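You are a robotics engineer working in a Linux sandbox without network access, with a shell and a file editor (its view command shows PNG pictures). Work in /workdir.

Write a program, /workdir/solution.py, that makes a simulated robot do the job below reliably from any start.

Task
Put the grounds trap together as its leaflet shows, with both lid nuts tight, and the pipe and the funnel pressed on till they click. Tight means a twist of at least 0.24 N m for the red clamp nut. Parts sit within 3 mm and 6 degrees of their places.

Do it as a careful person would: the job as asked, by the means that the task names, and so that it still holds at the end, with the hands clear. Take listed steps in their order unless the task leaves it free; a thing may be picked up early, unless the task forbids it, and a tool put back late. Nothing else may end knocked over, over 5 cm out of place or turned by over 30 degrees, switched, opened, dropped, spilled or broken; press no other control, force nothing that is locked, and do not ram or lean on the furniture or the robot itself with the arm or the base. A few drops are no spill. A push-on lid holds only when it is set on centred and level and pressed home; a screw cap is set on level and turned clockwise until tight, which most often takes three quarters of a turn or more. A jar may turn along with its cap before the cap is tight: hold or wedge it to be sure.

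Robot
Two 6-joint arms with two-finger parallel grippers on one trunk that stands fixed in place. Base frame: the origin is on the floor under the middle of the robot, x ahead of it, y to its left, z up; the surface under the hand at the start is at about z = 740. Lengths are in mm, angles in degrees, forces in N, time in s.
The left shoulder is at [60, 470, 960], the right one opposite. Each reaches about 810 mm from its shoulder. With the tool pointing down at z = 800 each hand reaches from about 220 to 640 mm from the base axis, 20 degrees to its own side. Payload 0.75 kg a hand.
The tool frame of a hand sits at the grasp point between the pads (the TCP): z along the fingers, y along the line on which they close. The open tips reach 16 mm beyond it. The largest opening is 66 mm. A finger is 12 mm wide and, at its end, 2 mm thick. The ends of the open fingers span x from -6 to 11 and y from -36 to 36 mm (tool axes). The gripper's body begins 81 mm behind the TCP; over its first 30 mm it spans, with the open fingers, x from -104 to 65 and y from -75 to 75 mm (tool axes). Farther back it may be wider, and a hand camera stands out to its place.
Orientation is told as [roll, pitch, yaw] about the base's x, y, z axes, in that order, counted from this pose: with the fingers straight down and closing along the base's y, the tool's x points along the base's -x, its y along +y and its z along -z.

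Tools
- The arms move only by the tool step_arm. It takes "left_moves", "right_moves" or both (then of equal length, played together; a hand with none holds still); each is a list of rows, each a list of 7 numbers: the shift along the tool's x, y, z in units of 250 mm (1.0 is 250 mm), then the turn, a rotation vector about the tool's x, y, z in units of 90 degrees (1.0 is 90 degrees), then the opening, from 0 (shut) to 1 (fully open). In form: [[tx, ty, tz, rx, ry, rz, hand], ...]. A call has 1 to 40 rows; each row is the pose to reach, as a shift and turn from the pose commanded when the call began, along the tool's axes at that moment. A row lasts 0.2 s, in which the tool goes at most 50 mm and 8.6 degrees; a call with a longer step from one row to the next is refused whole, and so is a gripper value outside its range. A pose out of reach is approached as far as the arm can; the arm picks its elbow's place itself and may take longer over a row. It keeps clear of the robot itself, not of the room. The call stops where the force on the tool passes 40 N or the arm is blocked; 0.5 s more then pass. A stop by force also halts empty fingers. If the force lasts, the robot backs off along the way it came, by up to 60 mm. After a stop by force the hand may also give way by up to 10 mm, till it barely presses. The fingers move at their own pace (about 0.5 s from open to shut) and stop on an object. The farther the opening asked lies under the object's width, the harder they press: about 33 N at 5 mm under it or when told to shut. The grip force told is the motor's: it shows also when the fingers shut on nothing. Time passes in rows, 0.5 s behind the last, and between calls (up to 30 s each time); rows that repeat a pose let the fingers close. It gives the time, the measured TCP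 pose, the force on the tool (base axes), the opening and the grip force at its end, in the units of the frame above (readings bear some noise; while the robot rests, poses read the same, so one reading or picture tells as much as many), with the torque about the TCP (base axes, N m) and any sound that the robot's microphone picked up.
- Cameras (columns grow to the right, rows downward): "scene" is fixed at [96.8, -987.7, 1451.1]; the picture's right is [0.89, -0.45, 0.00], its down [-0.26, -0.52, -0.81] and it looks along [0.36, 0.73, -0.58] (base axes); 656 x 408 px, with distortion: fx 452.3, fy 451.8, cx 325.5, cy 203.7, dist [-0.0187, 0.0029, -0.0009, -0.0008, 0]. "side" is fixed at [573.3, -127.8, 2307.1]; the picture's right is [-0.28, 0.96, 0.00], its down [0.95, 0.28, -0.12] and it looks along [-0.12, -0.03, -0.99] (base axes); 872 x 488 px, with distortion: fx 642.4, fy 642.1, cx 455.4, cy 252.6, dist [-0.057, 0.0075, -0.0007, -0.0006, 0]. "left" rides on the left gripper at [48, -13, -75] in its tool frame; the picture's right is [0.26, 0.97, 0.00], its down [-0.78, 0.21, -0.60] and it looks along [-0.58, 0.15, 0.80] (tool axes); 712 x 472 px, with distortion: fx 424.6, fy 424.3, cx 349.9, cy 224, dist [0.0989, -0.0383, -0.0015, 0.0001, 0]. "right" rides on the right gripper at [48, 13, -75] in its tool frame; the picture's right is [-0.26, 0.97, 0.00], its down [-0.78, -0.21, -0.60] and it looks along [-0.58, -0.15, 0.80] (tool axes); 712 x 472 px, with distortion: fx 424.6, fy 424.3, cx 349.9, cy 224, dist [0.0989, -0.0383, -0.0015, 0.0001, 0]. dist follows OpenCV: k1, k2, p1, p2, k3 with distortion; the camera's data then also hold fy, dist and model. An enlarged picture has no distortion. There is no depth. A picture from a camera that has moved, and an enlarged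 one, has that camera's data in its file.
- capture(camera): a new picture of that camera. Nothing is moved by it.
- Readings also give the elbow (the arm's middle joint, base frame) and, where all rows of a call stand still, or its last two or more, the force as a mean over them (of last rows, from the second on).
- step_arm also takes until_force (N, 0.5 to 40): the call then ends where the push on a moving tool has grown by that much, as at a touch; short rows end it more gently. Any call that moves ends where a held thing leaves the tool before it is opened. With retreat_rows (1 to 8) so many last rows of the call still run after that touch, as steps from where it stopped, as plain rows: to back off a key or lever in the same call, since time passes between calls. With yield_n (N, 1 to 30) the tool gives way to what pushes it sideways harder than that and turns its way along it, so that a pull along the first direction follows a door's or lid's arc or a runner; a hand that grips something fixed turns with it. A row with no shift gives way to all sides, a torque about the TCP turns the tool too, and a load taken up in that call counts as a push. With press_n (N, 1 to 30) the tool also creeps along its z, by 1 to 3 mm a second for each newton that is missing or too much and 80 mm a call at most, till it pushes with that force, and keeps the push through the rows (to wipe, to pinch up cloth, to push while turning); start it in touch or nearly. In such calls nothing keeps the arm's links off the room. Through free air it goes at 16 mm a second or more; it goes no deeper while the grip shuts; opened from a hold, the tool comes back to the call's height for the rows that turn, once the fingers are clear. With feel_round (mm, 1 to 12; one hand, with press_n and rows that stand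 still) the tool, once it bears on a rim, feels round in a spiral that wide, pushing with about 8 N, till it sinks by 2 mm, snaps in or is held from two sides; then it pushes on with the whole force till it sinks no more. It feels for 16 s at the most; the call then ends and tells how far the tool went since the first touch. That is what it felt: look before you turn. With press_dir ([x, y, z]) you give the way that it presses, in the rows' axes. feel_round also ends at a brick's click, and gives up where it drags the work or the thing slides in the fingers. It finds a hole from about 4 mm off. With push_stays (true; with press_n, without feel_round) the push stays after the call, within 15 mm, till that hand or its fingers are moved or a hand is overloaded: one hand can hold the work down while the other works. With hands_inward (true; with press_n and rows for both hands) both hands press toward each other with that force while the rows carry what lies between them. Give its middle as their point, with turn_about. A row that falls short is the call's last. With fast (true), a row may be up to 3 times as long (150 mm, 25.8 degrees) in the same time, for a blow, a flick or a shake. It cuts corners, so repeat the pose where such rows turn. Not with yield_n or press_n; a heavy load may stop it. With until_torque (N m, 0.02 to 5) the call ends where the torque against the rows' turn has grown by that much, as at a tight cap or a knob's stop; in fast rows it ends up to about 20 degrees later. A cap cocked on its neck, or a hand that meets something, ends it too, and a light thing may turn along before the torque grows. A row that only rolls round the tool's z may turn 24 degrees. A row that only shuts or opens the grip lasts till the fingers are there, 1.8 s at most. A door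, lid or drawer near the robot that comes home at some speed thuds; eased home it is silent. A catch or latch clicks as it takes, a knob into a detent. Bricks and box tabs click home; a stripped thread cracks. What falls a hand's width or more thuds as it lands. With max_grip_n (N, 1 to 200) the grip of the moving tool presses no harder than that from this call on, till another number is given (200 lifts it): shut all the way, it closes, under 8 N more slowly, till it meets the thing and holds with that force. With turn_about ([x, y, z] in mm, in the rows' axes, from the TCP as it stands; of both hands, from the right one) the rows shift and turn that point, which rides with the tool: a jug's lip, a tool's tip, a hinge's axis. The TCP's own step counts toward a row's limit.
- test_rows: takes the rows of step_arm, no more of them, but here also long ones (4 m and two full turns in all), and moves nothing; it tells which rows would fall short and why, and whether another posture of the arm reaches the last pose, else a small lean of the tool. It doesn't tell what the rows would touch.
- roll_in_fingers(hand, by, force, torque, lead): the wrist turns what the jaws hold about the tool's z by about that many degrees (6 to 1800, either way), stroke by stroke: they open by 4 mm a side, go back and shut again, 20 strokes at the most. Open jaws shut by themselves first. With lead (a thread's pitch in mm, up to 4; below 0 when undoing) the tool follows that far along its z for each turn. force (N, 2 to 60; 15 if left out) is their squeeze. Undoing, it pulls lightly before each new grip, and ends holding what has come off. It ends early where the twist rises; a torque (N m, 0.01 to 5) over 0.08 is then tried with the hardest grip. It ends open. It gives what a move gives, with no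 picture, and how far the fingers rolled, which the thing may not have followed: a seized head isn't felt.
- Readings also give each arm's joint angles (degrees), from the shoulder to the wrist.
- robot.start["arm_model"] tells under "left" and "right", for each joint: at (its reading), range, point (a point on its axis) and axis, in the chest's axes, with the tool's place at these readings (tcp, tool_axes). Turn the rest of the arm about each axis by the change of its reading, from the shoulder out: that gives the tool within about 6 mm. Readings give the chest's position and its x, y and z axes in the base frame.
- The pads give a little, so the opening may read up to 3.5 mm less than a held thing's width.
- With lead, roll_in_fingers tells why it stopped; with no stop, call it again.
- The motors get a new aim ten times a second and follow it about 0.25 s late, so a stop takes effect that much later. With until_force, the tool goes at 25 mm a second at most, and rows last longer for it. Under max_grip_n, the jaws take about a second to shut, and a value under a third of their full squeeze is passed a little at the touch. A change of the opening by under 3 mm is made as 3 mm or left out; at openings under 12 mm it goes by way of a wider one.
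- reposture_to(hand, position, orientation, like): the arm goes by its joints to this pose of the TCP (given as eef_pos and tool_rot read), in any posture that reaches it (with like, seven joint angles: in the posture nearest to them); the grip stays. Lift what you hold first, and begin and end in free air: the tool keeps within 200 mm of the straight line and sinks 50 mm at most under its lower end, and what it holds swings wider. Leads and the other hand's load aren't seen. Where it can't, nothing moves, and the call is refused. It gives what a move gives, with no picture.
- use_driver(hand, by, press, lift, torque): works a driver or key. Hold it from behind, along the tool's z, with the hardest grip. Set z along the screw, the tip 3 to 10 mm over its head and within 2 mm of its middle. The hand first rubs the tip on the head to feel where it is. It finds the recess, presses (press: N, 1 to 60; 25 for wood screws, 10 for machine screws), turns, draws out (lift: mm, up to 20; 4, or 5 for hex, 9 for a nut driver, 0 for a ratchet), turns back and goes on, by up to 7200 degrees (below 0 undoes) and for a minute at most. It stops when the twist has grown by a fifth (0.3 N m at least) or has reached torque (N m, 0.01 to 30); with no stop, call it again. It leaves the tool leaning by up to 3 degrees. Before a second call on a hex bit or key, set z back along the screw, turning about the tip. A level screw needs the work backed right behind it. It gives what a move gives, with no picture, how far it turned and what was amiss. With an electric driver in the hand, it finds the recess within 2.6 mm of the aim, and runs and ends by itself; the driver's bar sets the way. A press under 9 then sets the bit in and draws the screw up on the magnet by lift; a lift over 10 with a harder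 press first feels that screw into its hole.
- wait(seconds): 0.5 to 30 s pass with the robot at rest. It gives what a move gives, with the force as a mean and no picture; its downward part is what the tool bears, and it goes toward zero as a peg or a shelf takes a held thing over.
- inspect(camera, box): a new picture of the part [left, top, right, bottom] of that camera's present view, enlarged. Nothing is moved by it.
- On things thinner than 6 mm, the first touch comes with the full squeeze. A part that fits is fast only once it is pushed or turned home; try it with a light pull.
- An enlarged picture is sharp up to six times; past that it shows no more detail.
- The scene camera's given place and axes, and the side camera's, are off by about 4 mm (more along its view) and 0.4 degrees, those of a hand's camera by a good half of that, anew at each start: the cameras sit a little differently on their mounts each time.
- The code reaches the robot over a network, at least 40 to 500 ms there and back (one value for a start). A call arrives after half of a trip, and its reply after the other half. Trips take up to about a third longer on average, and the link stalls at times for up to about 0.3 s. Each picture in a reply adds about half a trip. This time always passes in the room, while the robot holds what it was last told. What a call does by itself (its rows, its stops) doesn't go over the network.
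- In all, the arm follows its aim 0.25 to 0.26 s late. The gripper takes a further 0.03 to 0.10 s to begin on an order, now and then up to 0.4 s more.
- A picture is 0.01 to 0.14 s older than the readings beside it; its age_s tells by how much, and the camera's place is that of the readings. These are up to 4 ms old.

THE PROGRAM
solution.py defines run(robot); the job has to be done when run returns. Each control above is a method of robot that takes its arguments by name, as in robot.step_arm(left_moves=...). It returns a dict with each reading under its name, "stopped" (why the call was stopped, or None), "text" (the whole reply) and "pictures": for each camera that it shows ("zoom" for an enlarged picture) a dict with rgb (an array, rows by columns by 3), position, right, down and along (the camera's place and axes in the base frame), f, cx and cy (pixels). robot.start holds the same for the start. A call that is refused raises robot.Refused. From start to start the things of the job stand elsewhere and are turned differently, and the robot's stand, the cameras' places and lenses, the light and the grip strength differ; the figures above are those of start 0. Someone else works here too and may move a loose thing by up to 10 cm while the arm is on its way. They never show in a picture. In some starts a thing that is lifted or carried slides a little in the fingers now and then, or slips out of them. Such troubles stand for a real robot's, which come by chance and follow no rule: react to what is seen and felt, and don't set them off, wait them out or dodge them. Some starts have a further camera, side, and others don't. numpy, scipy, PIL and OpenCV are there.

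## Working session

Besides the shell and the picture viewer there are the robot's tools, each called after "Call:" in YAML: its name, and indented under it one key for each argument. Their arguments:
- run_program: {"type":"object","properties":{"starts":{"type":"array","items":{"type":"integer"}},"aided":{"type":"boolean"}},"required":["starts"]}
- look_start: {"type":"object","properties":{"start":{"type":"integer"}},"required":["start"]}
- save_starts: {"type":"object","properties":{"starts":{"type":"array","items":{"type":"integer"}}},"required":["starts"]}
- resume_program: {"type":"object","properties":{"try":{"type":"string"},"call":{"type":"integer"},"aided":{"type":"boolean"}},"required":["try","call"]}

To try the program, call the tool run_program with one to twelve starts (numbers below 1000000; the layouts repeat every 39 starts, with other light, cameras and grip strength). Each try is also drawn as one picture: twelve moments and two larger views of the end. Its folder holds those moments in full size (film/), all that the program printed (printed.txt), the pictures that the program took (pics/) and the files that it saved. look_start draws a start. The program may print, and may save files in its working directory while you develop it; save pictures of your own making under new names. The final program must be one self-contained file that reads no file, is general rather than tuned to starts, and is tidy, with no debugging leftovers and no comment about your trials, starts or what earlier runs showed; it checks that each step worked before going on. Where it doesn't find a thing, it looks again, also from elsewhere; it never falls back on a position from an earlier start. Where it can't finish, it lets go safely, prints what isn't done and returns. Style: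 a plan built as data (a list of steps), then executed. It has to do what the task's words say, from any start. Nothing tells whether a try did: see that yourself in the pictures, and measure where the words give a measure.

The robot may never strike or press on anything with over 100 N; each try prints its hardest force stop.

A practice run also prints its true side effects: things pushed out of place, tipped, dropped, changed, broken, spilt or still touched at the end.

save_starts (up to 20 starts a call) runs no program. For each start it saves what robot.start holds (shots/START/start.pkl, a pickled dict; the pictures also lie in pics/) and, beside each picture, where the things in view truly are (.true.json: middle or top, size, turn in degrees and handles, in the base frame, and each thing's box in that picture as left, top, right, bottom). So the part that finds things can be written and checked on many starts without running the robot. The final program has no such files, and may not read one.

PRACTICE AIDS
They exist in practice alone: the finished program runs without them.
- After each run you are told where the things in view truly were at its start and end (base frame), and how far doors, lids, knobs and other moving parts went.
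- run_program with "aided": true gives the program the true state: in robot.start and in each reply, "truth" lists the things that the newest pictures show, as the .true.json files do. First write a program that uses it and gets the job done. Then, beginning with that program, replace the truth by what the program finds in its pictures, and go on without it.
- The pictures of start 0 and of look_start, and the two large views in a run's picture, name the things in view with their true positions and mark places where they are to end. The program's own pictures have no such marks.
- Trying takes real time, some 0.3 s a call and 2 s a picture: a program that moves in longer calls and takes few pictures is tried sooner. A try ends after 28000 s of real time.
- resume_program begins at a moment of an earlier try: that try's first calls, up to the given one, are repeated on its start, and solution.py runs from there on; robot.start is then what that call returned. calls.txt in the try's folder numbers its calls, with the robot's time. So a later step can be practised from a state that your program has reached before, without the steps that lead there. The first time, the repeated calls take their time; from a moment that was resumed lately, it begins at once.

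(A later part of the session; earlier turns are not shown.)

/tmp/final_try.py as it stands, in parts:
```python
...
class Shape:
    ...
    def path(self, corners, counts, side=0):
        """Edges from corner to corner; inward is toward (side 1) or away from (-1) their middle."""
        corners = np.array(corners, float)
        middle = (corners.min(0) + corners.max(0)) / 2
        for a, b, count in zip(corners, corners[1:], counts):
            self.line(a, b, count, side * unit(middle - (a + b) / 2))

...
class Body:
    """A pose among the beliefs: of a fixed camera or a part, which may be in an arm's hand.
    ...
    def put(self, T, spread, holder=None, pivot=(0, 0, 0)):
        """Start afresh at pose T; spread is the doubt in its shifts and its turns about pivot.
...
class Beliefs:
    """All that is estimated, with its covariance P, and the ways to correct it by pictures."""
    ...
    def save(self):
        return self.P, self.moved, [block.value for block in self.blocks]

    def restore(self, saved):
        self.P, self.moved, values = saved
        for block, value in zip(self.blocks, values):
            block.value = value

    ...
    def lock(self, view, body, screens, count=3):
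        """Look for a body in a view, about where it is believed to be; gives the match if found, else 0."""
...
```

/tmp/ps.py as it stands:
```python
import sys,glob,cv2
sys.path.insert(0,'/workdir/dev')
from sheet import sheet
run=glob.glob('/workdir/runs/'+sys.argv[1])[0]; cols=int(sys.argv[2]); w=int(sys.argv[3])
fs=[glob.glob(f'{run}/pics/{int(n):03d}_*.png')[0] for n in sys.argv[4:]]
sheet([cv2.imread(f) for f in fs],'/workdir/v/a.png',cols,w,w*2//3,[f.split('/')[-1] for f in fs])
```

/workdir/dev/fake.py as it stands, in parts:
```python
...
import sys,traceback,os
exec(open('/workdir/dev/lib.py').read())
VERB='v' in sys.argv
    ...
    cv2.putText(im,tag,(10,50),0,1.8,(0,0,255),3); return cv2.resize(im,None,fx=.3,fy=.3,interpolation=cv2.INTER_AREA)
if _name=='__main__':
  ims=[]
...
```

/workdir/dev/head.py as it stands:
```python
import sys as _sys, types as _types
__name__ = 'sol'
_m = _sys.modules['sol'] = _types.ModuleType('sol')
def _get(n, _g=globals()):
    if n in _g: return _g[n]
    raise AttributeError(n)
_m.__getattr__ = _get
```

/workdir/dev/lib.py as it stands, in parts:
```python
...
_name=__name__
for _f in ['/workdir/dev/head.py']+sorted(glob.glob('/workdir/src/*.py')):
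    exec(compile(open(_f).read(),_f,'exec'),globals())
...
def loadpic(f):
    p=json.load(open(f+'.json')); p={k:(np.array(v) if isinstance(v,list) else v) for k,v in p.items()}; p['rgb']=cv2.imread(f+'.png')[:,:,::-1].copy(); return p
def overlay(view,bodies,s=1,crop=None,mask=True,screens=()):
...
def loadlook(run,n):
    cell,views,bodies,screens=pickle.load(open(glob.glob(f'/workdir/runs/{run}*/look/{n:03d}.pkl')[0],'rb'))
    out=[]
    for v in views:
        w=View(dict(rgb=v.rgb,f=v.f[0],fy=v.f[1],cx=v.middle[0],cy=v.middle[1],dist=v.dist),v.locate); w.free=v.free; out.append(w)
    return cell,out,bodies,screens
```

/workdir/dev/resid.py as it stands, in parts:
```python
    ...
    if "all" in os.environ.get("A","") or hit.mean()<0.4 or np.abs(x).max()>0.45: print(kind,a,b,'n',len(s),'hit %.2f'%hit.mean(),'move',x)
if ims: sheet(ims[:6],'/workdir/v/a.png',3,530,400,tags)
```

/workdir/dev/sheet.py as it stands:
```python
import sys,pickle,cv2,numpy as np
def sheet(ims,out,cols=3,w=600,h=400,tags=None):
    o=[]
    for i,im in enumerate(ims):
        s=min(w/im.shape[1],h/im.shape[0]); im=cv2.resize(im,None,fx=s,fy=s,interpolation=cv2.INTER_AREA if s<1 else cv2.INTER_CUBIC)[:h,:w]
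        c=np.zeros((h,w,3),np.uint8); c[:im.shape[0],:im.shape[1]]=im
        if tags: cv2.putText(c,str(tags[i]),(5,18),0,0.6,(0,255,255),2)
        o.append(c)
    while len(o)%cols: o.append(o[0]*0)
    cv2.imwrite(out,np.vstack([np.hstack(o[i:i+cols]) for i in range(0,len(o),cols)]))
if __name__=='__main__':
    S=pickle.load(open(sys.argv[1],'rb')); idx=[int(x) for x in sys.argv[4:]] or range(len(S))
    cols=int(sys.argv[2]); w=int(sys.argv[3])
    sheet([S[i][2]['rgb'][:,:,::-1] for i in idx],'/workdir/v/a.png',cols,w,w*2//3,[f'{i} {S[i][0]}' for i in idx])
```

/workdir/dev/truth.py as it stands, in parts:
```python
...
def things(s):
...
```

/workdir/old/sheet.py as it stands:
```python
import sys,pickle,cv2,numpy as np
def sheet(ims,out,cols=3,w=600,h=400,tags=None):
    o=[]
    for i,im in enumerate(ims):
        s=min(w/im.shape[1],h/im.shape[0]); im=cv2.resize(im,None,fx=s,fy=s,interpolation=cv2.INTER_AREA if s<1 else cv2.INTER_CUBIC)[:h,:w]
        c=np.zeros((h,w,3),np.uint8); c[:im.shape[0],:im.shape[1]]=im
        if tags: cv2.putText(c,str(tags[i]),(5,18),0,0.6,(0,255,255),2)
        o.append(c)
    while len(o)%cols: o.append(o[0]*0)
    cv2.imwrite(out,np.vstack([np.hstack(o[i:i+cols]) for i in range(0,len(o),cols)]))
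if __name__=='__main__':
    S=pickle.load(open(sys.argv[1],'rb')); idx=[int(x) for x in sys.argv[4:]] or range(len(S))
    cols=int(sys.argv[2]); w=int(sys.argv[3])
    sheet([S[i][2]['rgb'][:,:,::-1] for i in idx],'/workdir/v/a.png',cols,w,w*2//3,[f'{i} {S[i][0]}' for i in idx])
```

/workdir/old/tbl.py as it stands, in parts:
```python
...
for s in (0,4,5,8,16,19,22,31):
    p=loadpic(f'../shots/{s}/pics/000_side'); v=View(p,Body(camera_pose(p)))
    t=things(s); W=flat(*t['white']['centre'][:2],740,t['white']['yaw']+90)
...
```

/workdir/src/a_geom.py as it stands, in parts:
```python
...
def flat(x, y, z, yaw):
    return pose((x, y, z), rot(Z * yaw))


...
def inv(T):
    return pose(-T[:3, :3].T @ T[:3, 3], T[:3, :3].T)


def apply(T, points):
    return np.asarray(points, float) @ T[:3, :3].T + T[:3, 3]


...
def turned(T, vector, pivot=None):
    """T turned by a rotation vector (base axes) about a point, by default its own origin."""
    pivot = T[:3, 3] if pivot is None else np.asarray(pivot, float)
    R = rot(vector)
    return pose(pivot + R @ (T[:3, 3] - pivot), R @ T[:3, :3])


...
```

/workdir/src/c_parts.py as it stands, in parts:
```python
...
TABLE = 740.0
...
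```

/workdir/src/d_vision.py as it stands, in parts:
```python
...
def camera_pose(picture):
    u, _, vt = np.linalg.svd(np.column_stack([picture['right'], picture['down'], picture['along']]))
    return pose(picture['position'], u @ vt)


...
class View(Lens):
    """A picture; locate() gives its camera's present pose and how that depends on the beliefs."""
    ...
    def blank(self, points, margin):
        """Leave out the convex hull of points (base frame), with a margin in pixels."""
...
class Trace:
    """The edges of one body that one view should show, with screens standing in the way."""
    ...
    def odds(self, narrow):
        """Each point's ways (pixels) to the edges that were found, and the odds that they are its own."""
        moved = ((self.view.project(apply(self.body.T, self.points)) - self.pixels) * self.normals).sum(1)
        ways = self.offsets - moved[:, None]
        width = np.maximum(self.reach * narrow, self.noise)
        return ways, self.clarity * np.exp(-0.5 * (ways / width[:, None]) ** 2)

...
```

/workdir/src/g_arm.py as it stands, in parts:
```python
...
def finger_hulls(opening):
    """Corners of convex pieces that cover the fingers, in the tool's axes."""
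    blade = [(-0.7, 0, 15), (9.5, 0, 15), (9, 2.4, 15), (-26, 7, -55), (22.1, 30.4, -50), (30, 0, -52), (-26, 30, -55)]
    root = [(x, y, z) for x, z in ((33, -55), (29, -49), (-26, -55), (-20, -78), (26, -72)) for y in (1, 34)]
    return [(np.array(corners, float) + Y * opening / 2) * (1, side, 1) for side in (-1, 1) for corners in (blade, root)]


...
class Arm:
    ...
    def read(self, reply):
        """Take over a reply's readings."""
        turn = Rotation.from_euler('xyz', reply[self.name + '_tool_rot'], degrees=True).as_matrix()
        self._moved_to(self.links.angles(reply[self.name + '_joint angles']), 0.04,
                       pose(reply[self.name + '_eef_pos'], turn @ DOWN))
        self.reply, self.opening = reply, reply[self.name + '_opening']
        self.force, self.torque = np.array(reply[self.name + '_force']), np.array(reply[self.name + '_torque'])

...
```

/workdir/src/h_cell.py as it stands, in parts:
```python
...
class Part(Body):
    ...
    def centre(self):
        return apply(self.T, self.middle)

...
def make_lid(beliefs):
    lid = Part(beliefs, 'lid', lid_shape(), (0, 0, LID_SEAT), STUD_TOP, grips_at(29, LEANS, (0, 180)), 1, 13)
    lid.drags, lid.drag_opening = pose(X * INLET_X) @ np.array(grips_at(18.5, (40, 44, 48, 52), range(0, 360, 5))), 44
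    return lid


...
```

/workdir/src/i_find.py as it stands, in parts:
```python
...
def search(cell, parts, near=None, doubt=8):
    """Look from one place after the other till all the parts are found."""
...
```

```bash
cd /workdir; sed -n 175,230p src/d_vision.py; python3 /tmp/ps.py '051_start3024' 4 400 78 81 393 407 408 410 411 427 428 430 436 442 525 531 537 544; cp v/a.png v/b.png; sed -n 222,285p src/g_arm.py; sed -n 300,330p src/g_arm.py
```

```text
    def search(self, reach):
        """Find the picture's edges within reach (mm) of where the shape's edges lie."""
        self.reach = np.clip(reach * self.scale, 3, 60)
        self.offsets, self.clarity = self.view.crossings(self.pixels, self.normals, self.tones, self.reach.max())
        self.levers = np.einsum('ni,nij->nj', self.normals, self.flow())

    def odds(self, narrow):
        """Each point's ways (pixels) to the edges that were found, and the odds that they are its own."""
        moved = ((self.view.project(apply(self.body.T, self.points)) - self.pixels) * self.normals).sum(1)
        ways = self.offsets - moved[:, None]
        width = np.maximum(self.reach * narrow, self.noise)
        return ways, self.clarity * np.exp(-0.5 * (ways / width[:, None]) ** 2)

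    def pull(self, narrow):
        """Normal equations for the body's shift and turn as the camera sees them."""
        ways, odds = self.odds(narrow)
        total = odds.sum(1)
        weights = total / (total + 0.15) * self.lengths / 12 / self.noise ** 2
        way = (odds * ways).sum(1) / (total + 1e-9)
        return self.levers.T @ (self.levers * weights[:, None]), self.levers.T @ (weights * way)

    def match(self):
        """The share of the edges that the picture shows where they should be."""
        return float(self.odds(0.25)[1].max(1) @ self.lengths / self.seen)
            part.rest(part.locate()[0], 0)
            raise Missing(part, 'slipped out of the fingers')
        return stopped

    def send(self, aims, **options):
        """Command the aims (joint angles), a row or more for each."""
        poses = [self.commanded]
        for aim in aims:
            last, T = poses[-1], self.links.forward(aim)
            shift, turn = gap(last, T)
            count = int(max(norm(shift) / 48, norm(turn) / 8.3) / (2.5 if options.get('fast') else 1)) + 1
            poses += [between(last, T, (k + 1) / count) for k in range(count)]
        while len(poses) > 1:
            some = list(itertools.takewhile(lambda T: norm(gap(poses[0], T)[1]) < 170, poses[1:39]))
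            corner = bool(options.get('fast')) and len(some) + 1 < len(poses)
            stopped = self.command(some + some[-1:] * 2 * corner, **options)
            if stopped:
                return stopped
            poses = poses[len(some):]
        return None

    def _left_at(self, path, stopped):
        """The commanded pose after a call that stopped or pressed: it lies above the measured one by the arm's sag."""
        aim = self.q - 0.8 * self.friction.offset(self.links.loads(self.q), 0)
        here = self.links.forward(aim if stopped else aim + self.strain(self.q, -self.force))
        options = [between(a, b, share) for a, b in zip(path, path[1:]) for share in np.linspace(0, 1, 5)]
        return min(options, key=lambda T: norm(gap(T, here)[0])) if 'line' in str(stopped) else here

    def resync(self):
        """In free air, make the robot's commanded pose known again after a stop."""
        if not self.in_step:
            self.friction.forget_drift()
            T = self.links.forward(self.q - self.friction.offset(self.links.loads(self.q), 0))
            angles = Rotation.from_matrix(T[:3, :3] @ DOWN).as_euler('xyz', degrees=True)
            self.call(self.robot.reposture_to, hand=self.name, position=T[:3, 3].tolist(),
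                      orientation=angles.tolist(), like=list(self.reply[self.name + '_joint angles']))
            self.commanded, self.in_step = T, True

    def strain(self, q, force):
        """How far the aims have to lie beyond joint angles q for the TCP to exert a force."""
        return np.degrees(np.asarray(force) @ self.links.jacobian(q)[:3]) / 1000 / self.STIFFNESS

    def touches(self):
        return norm(self.force) > 9

    def follow(self, path, free=True, forces=None, **options):
        """Lead the joints along a path of readings. In free air, they end at ease and teach their friction."""
        aims, last, way = [], self.q, np.zeros(6)
        for q in path:
            moves = np.abs(q - last) > 0.06
            way, last = np.where(moves, np.sign(q - last), way), np.where(moves, q, last)
            aims.append(q - self.friction.offset(self.links.loads(q), way))
        if forces is not None:
            aims = [aim + self.strain(q, force) for aim, q, force in zip(aims, path, forces)]
        loads = self.links.loads(path[-1])
        ease = [path[-1] - self.friction.offset(loads, 0)] * free
        stopped = self.send(aims + [aims[-1]] * 2 + ease, **options)
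        if free and not stopped and np.abs(self.q - path[-1]).max() > 4:
            self.in_step, stopped = False, 'it did not follow'
        if free and not stopped and not self.touches():
            self.friction.learn(loads, way, self.q - path[-1])
        return stopped

    def path_to(self, goal, step, start=None):
    def move(self, goal, step=20, tolerance=np.inf):
        """Go straight to a pose through free air, and correct till the TCP is within tolerance or meets something."""
        for tries in range(5):
            self.glide(self.path_to(goal, step))
            if self.touches():
                self.ease()
                break
            if norm(gap(goal, self.tool())[0] * SIDEWAYS) < tolerance * (1 + tries / 3):
                break

    def aim(self, goal, points):
        """Line up by the light joints, so that the shoulder alone brings points of the tool to where they are at goal.

        The shoulder and the elbow move in jerks of some millimetres. Gives the joint angles at goal.
        """
        def misses(q):
            T = self.tool(q)
            shifts = (apply(goal, points) - apply(T, points)) * SIDEWAYS
            return np.r_[shifts.ravel() / np.sqrt(len(points)), 0.7 * gap(T, goal)[1][:2]]
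        for tries in range(6):
            J = np.array([misses(self.q) - misses(self.q + turn) for turn in np.eye(6)]).T
            step = np.linalg.solve(J.T @ J + np.diag([1, 0, 1e6, 0.1, 0.1, 0.3]), J.T @ misses(self.q))
            light = self.q + step * (1, 0, 0, 1, 1, 1)
            if tries == 5 or np.abs(apply(self.tool(light) - self.tool(), points) * SIDEWAYS).max() < 0.45 + 0.1 * tries:
                return self.q + step * (0, 1, 0, 0, 0, 0)
            self.glide([light])

    def feel(self, goal, step, force, first=()):
        """Go by some first joint angles and straight on toward a pose, till something pushes back; tells if it did."""
        return bool(self.follow([*first, *self.path_to(goal, step, *first[-1:])], free=False, until_force=force))
```

View /workdir/v/b.png

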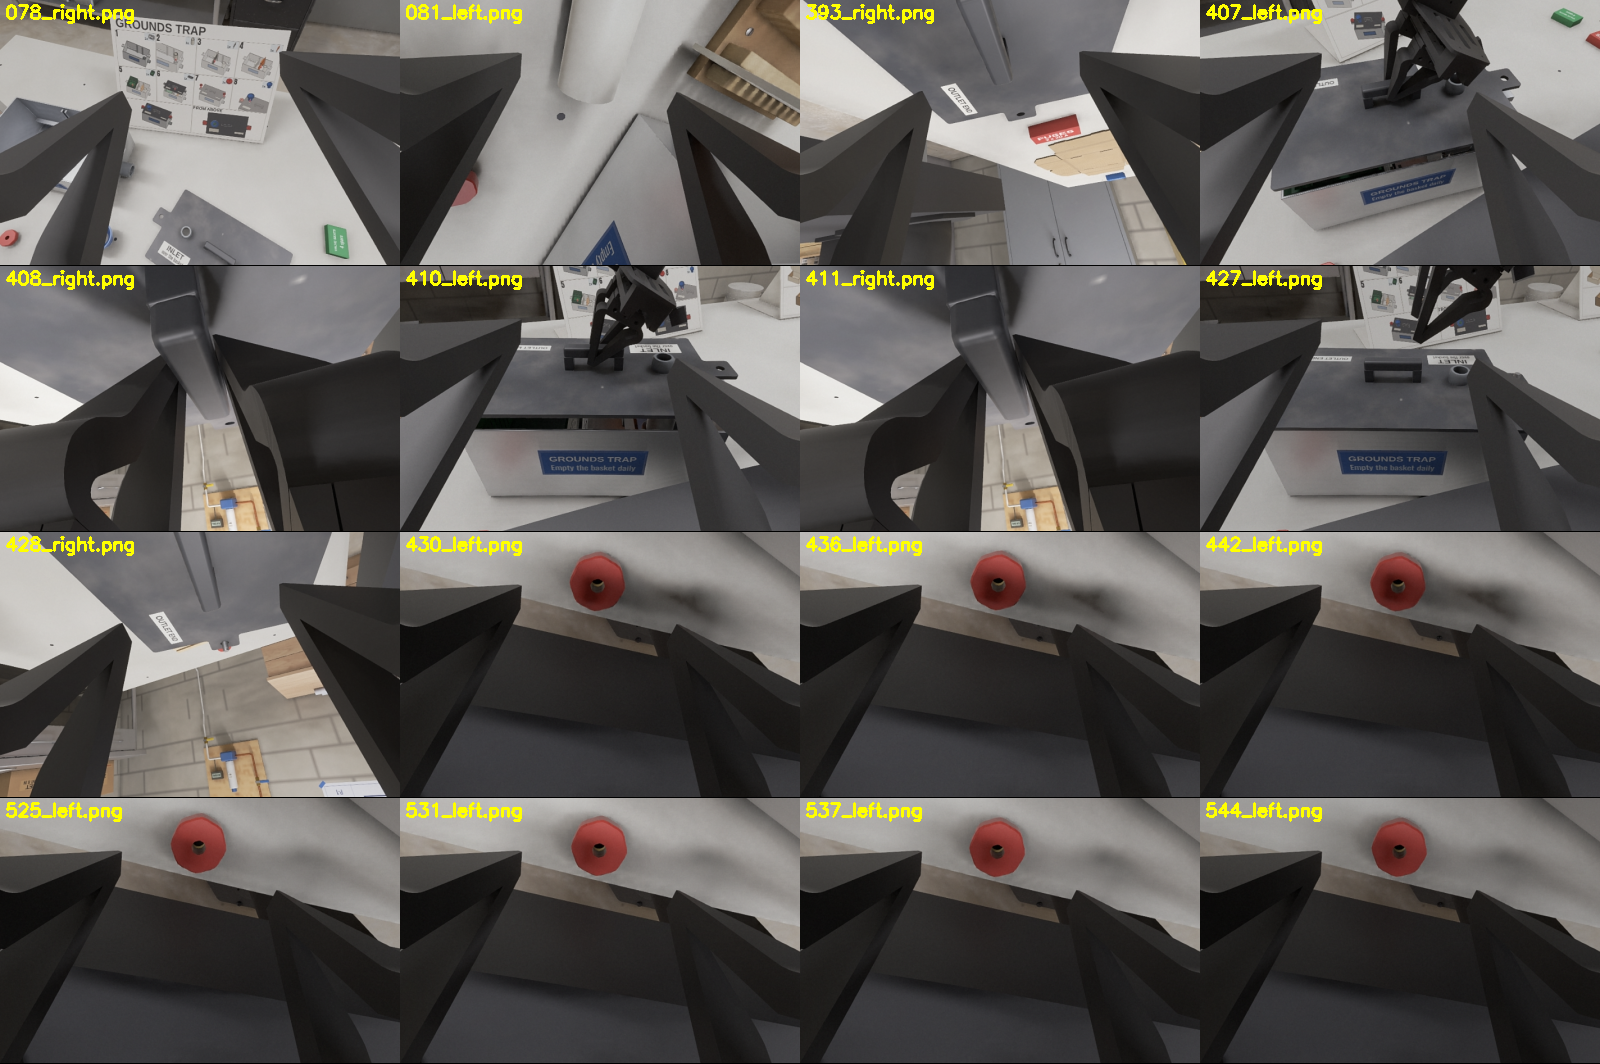

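```bash
cd /workdir; cat > dev/lidtwin.py <<'EOF'
import sys,re,os
sys.path.insert(0,'/workdir/dev')
exec(open('/workdir/dev/lib.py').read())
cell0,_,_,_=loadlook('050_start2062',int(sorted(os.listdir('/workdir/runs/050_start2062/look'))[0][:3]))
MOUNT={n:a.mount for n,a in cell0.arms.items()}
def setup(f):
    p=loadpic(f); b=Beliefs(); lid=make_lid(b); cam=Body(b); T=camera_pose(p); cam.put(T,[0.1]*3+[0.01]*3)
    v=View(p,cam.locate); name=f.split('_')[-1]
    if name in MOUNT:
        tool=T@inv(MOUNT[name])
        for hull in finger_hulls(66): v.blank(apply(tool,hull),6)
    return b,lid,v
def test(f,xy,yaw,z=TABLE,show=None):
    b,lid,v=setup(f)
    lid.put(flat(*xy,z,yaw),[18,18,8,3,3,4],pivot=lid.middle); lid.known=True
    m=b.lock(v,lid,[lid])
    if not m: return None
    T=lid.T; out=[]; start=b.save(); ims=[]
    for TT in (T,turned(T,Z*180,lid.centre()) if 0 else T@flat(0,0,0,180)):
        lid.put(TT,[8,8,0.3,0.2,0.2,4],pivot=lid.middle)
        m=b.lock(v,lid,[lid]); t=Trace(v,lid,[lid]); 
        out.append((m,t.seen,(m-lid.sure+0.02)*t.seen,detail(v,lid)))
        if show is not None: show.append(overlay(v,[lid]))
        b.restore(start)
    return out
def detail(v,lid):
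    t=Trace(v,lid,[lid])
    if not len(t.points): return 0,0
    t.search(1.2); m=t.odds(0.25)[1].max(1); P=t.points
    own=(np.abs(P[:,0])>45)&(np.abs(P[:,0])<132)&(np.abs(P[:,1])<70)
    return round(float(t.lengths[own].sum())),round(float(m[own]@t.lengths[own]/max(t.lengths[own].sum(),1)),2)
if __name__=='__main__':
    show=[]
    for n in ('008_right','042_right','068_right','078_right','393_right','000_scene','000_side'):
        print(n,test('/workdir/runs/051_start3024/pics/'+n,(361,-233),-105,show=show if n[:3] in('042','068') else None))
    sheet(show,'/workdir/v/a.png',2,712,472,['']*len(show))
EOF
timeout 200 python3 dev/lidtwin.py
```

```text
(no output)
```

View /workdir/v/a.png

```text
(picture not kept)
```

```bash
cd /workdir; sed -i "s/^if __name__=='__main__':/if 'lidtwin' in sys.argv[0]:/" dev/lidtwin.py; timeout 200 python3 dev/lidtwin.py
```

```text
008_right [(0.8828378520028387, 721.5332057270036, 276.2302226292484, (102, 0.8)), (0.5603295467725691, 1018.3274142711089, 61.43523136905817, (399, 0.04))]
042_right [(0.8026534184096399, 829.0573836998656, 250.91705123451678, (147, 0.74)), (0.4757489920010336, 1183.1609774393805, -28.692846327947343, (494, 0.03))]
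068_right [(0.9075024371470927, 882.8957568969722, 359.78217268234323, (143, 0.91)), (0.6160257262324206, 1109.9905564875883, 128.78746042760108, (371, 0.04))]
078_right [(0.9008036470703796, 1118.9090437345699, 448.4628254688465, (336, 0.9)), (0.6148393034579581, 1168.0933450962448, 134.14302612472903, (385, 0.04))]
393_right [(0.8874437878042949, 604.5055591387963, 234.21192358148843, (105, 0.96)), (0.6125371484652075, 731.5399580504426, 82.32542086735428, (232, 0.05))]
000_scene [(0.6316535167683521, 1545.8082081454077, 203.51108685172775, (471, 0.59)), (0.4736798422527968, 1549.1669277510828, -40.77431791515867, (474, 0.07))]
000_side [(0.5311715315722694, 1602.147298369372, 49.94138509454693, (491, 0.28)), (0.47266993984958583, 1605.8427743444604, -43.8877796149421, (495, 0.1))]
```

```bash
cd /workdir; cat dev/truth.py | head -30; ls shots | tr '\n' ' '; sed -n 1,40p src/j_hand.py; sed -n 243,300p src/j_hand.py; python3 /tmp/ps.py '051_start3024' 4 400 442 449 457 460 544 552 555 558 562 568 574 584; sed -n 400,440p runs/051_start3024/calls.txt | tr '\n' ';'
```

```text
import pickle,json,numpy as np
def things(s):
    th={}
    for c in ['scene','side','left','right']:
        try: t=json.load(open(f'/workdir/shots/{s}/pics/000_{c}.true.json'))
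        except Exception: continue
        for x in t['things']:
            th[(x['name'],tuple(x['centre']))]=x
    out={}
    short={'grounds trap tank':'tank','white baffle':'white','orange baffle':'orange','strainer basket':'basket','trap lid':'lid','white standpipe':'pipe','red clamp nut':'nut','blue inlet funnel':'funnel'}
    for (n,c),x in th.items():
        k=short.get(n,n)
        if k=='nut': k='nut0' if 'nut0' not in out else 'nut1'
        out[k]=x
    return out
0 1 10 11 12 13 14 15 16 17 18 19 2 20 21 22 23 24 25 26 27 28 29 3 30 31 32 33 34 35 36 37 38 39 4 5 6 7 8 9 

# ----------------------------------------------------------------------------------------------
# Picking and placing; a hold is an arm with one of a part's grips, and costs say how awkward it is
# ----------------------------------------------------------------------------------------------

STANDOFF, LIFT, MARGIN, REGRIP = 65.0, 40.0, 18.0, 8.0


def backed(T, distance):
    """A tool pose, or many, drawn back along the fingers."""
    return T @ pose(-Z * distance)


def reach_costs(arm, poses, lift):
    """How awkward each tool pose is to reach, to back off from and to lift from; infinite where it can't be."""
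    costs, upright = np.full(poses.shape[:-2], np.inf), poses[..., 2, 2] < -0.38
    some = poses[upright]
    spare = arm.joints_for(np.array([some, backed(some, STANDOFF), pose(Z * lift) @ some]))[1].min(0)
    lean = np.degrees(np.arccos(np.minimum(-some[:, 2, 2], 1)))
    costs[upright] = lean / 10 + np.select([spare > 0, spare > -18], [8 / (1 + np.abs(spare) / 8), 40 - spare], np.inf)
    return costs


def room_costs(cell, arm, opening, poses, solids):
    """How cramped the hand is at each tool pose, on its way there, and on its way up from there."""
    around = np.array([poses, backed(poses, 30), backed(poses, STANDOFF), pose(Z * LIFT) @ poses])
    room = cell.hand_clearance(arm, around, opening, solids, table=False).reshape(around.shape[:-2]).min(0)
    lowest = poses[..., 2, 3] + (poses[..., 2, :3] @ arm.hand_points(opening).T).min(-1)
    return np.where((room < 2) | (lowest < TABLE - 2), np.inf, 40 / np.maximum(room, 2) + 3 * np.maximum(TABLE + 2.5 - lowest, 0))


def tool_costs(cell, arm, opening, poses, lift, solids):
    costs = reach_costs(arm, poses, lift)
    good = np.isfinite(costs)
    if good.any():
        costs[good] += room_costs(cell, arm, opening, poses[good], solids)
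    return costs


def make_room(cell, part):
    """Move aside a loose part that lies close to another, as if the tank were to come there; tells if there was one."""
    here = [flat(*part.centre()[:2], TABLE, 90)]
    return any(other is not part and room_for_tank(np.array(here), apply(other.T, other.points)).min() == 0
               and move_on(cell, other, seat_costs(cell, other), here)
               for other in sorted(loose_parts(cell), key=lambda other: norm(other.centre() - part.centre())))


def fetch(cell, part):
    """Get a part into a hand that can fit it, setting it down on the way as often as that takes."""
    for _ in range(9):
        part.refresh()
        goal = seat_costs(cell, part)
        if np.isfinite(grip_costs(cell, part, part.T).min(2) + goal).any():
            if take(cell, part, goal):
                return holder_of(cell, part)
        elif part in hemmed_parts(cell) or not (move_on(cell, part, goal) or make_room(cell, part)):
            break
    raise Trouble(f'the {part.name} cannot be brought into a good grip')
400 1126.2 s step_arm;401 1126.6 s capture;402 1129.0 s step_arm;403 1130.4 s step_arm;404 1133.5 s step_arm;405 1134.8 s reposture_to;406 1139.0 s step_arm;407 1141.2 s step_arm;408 1145.3 s step_arm;409 1145.8 s capture;410 1150.5 s step_arm;411 1154.3 s step_arm;412 1154.8 s capture;413 1155.8 s inspect;414 1159.5 s step_arm;415 1159.9 s capture;416 1160.9 s inspect;417 1164.6 s step_arm;418 1167.8 s step_arm;419 1168.2 s capture;420 1171.9 s step_arm;421 1175.6 s step_arm;422 1176.0 s capture;423 1177.0 s inspect;424 1182.9 s step_arm;425 1183.3 s capture;426 1185.7 s step_arm;427 1188.1 s step_arm;428 1189.9 s step_arm;429 1192.0 s step_arm;430 1194.7 s step_arm;431 1199.2 s step_arm;432 1201.0 s step_arm;433 1206.0 s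 step_arm;434 1206.5 s capture;435 1207.2 s inspect;436 1211.1 s step_arm;437 1211.6 s inspect;438 1212.3 s inspect;439 1216.2 s step_arm;440 1216.7 s inspect;
```

View /workdir/v/a.png

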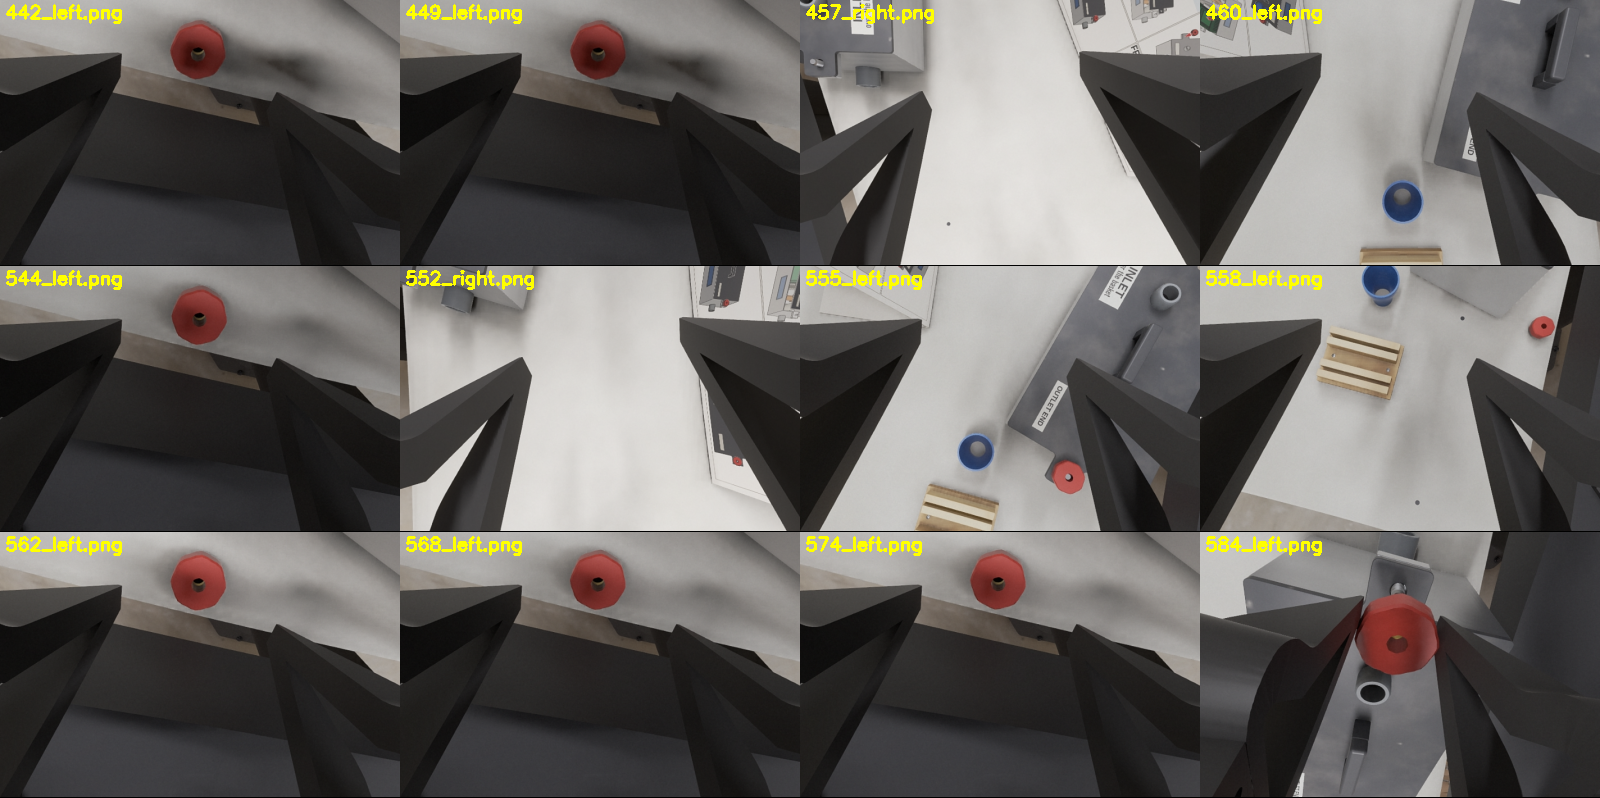

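```bash
cd /workdir; cat > dev/lidall.py <<'EOF'
import sys
_half=int(sys.argv[1])
exec(open('/workdir/dev/lidtwin.py').read().split("if 'lidtwin' in")[0])
import collections
count=collections.Counter(); t0=time.time()
runs=sorted(glob.glob('/workdir/runs/051_*')+glob.glob('/workdir/runs/043_*')+glob.glob('/workdir/runs/045_*'))[_half::2]
for run in runs:
    s=int(run.split('start')[1]); th=things(s%39).get('lid')
    if not th: continue
    for f in sorted(glob.glob(run+'/pics/0[0-7]*.png')):
        if 'zoom' in f or time.time()-t0>150: continue
        r=test(f[:-4],th['centre'][:2],th['turn'] if 'turn' in th else th['yaw'])
        if not r: continue
        (m1,s1,a,d1),(m2,s2,b,d2)=r
        ok=lambda m,s,k:m>0.52 and s>k*191
        if not (ok(m1,s1,4) or ok(m2,s2,4)): continue
        for k in (4,2):
            A,B=a*ok(m1,s1,k),b*ok(m2,s2,k)
            res='right' if A-B>12 else 'FLIPPED' if B-A>12 else 'open'
            count[k,res]+=1
            if res!='right': print(k,res,run[-14:],f[-13:],'%.2f %.0f %s | %.2f %.0f %s'%(m1,s1,d1,m2,s2,d2))
print(sorted(count.items()),time.time()-t0)
EOF
python3 -c "
import sys; sys.path.insert(0,'dev')
from truth import things; print(things(21)['lid'])"
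export OMP_NUM_THREADS=1 OPENBLAS_NUM_THREADS=1
(timeout 200 python3 dev/lidall.py 0 > /tmp/l0.txt 2>&1 &); timeout 200 python3 dev/lidall.py 1 > /tmp/l1.txt 2>&1; sleep 8; cat /tmp/l0.txt /tmp/l1.txt | cut -c1-150; grep -n "self.held" src/g_arm.py | head -4; cat dev/fake.py | head -70
```

```text
{'name': 'trap lid', 'centre': [361.0, -233.0, 758.0], 'size': [342.0, 172.0, 36.0], 'yaw': -105.0, 'tilt': 0, 'foot_top_z': [740.0, 776.0], 'box': [-36, 14, 333, 216]}
4 FLIPPED /043_start2041 000_right.png 0.91 654 (0, 0.0) | 0.69 862 (208, 0.01)
4 FLIPPED /043_start2041 026_right.png 0.87 692 (213, 0.93) | 0.55 768 (289, 0.06)
4 FLIPPED /045_start2057 000_right.png 0.87 726 (126, 0.93) | 0.66 797 (197, 0.04)
4 FLIPPED /045_start2062 008_right.png 0.94 670 (164, 0.98) | 0.58 832 (327, 0.03)
4 FLIPPED /051_start3007 008_right.png 0.86 703 (140, 0.77) | 0.62 828 (265, 0.03)
4 FLIPPED /051_start3007 037_right.png 0.84 732 (139, 0.8) | 0.55 919 (318, 0.02)
[((2, 'right'), 117), ((4, 'FLIPPED'), 6), ((4, 'right'), 111)] 65.02952027320862
4 FLIPPED /051_start3006 027_right.png 0.89 605 (107, 0.79) | 0.59 771 (272, 0.01)
4 FLIPPED /051_start3024 008_right.png 0.88 722 (102, 0.8) | 0.56 1018 (399, 0.04)
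4 FLIPPED /051_start3037 000_right.png 0.92 670 (0, 0.0) | 0.74 844 (174, 0.05)
[((2, 'right'), 121), ((4, 'FLIPPED'), 3), ((4, 'right'), 118)] 71.44435572624207
111:        self.asked, self.held, self.span, self.other, self.sounds = OPEN, None, 0, None, ''
220:        if self.held and self.asked == 0 and self.opening < self.span - 7:
221:            part, self.held = self.held, None
# kinematic fake: planning only.  fake.py 0 1 2 ... (v = verbose)
import sys,traceback,os
exec(open('/workdir/dev/lib.py').read())
VERB='v' in sys.argv
LOG=[]
def dbg(*a):
    LOG.append(a)
    if VERB: print('   ',*a)
class R: pass
def world(s):
    r=R(); r.start=pickle.load(open(f'/workdir/shots/{s}/start.pkl','rb')); cell=Cell(r); th=things(s)
    for k,n in dict(tank='tank',white='white baffle',orange='orange baffle',basket='basket',lid='lid',pipe='standpipe',nut0='first nut',nut1='second nut',funnel='funnel').items():
        p,t=cell.parts[n],th[k]; x,y,z=t['centre']
        if k=='pipe' and t['tilt']>45: p.rest(flat(x,y,TABLE+19.5,t['yaw']+90)@pose(-35*X,rot(Y*90)),1,1)
        else: p.rest(flat(x,y,TABLE,t['yaw'])@p.stands[0],1,1)
    o,w=cell.parts['orange baffle'],cell.parts['white baffle']; ac=o.centre()-w.centre()
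    cell.set_bench(flat(*w.T[:2,3],TABLE,np.degrees(np.arctan2(-ac[0],ac[1]))))
    LT=pickle.load(open('/workdir/dev/leaflets.pkl','rb'))[s]; cell.leaflet.rest(LT,1,1); cell.prior=cell.fixtures['leaflet']; cell.fixtures['leaflet']=Ghost(cell.leaflet.shape,LT@pose(-30*Y))
    for a in cell.arms.values(): a.q=a.parked.astype(float).copy(); a.in_step=True; a.friction.terms*=0
    seed=int(os.environ.get('SEED',0))
    if seed:
        g=np.random.default_rng(seed*100+s)
        for a in cell.arms.values():
            a.errors.value=a.errors.value.copy(); a.errors.value[:6]=g.normal(0,[.9,.45,.6,2.2,1.8,2]); a.errors.value[6:12]=g.normal(0,[0,.25,.2,.1,.1,0])
        for p in cell.known():
            if 'baffle' not in p.name: p.rest(shifted(p.T,np.r_[g.normal(0,2.5,2),0]),1,1)
        if seed>=10:
            cell.known(); p=cell.parts[g.choice(['lid','basket','standpipe','first nut','second nut','funnel'])]
            for _ in range(200):
                a=g.uniform(0,6.3); T=shifted(turned(p.T,Z*g.uniform(-20,20)),g.uniform(40,100)*np.array([np.cos(a),np.sin(a),0]))
                pts=apply(T,p.points)
                if cell.on_bench(pts,5).all() and cell.clearance(pts,cell.solids(p),table=False)>8 and min(norm((T[:3,3]-a.links.shoulder)[:2]) for a in cell.arms.values())<650:
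                    p.rest(T,1,1); N['moved']=p.name; break
    return cell
N=dict(rows=0,calls=0,pics=0,take=0,slide=0,worst=99,where='')
def follow(self,path,free=True,forces=None,**o):
    N['calls']+=1+len(path)//40; N['rows']+=len(path)+3*free
    if free:
        c=min(CELL.arm_clearance(self,q) for q in path[::2])
        if c<N['worst']: N['worst']=c; N['where']=traceback.extract_stack()[-3].name
    self.q=np.array(path[-1]); return None
def grip(self,op):
    N['calls']+=1; self.asked=self.opening=float(op)
    if op==0:
        t=self.tool()[:3,3]; p=min(CELL.known(),key=lambda p:min(norm((p.T@g)[:3,3]-t) for g in p.grips) if len(p.grips) else 20); self.opening=p.width-1
def roll(self,angle,step=0,**o):
    self.q=self.q.copy(); self.q[5]=angle; self.opening=32; N['calls']+=1; N['rows']+=15
    for r in range(0,360,45):
        c=CELL.arm_clearance(self,self.q+np.eye(6)[5]*r)
        if c<N['worst']: N['worst']=c; N['where']='roll'
    return 'torque' if 'until_torque' in o and 'press_n' not in o else None
def call(self,*a,**k): self.reply={'stopped':'torque','time':0}
Arm.roll,Arm.call=roll,call
R.roll_in_fingers=None
def feel(self,goal,step,force):
    self.follow(self.path_to(goal,step),free=False); return False
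def look(self,cams,parts,around=None):
    N['pics']+=len(cams); self.known(); return {p:list(cams) for p in parts}
Arm.follow,Arm.grip,Arm.feel,Cell.look=follow,grip,feel,look
Arm.resync=Arm.ease=lambda s:None
Arm.push=Arm.feel_round=lambda s,*a:True
def lower(arm,at):
    arm.follow(arm.path_to(at(0),5),free=False); return 0
_take,_slide=take,slide
def take(cell,part,onward):
    N['take']+=1; return _take(cell,part,onward)
def slide(*a):
    N['slide']+=1; return _slide(*a)
WAY=[]
_clear=clear_way
```

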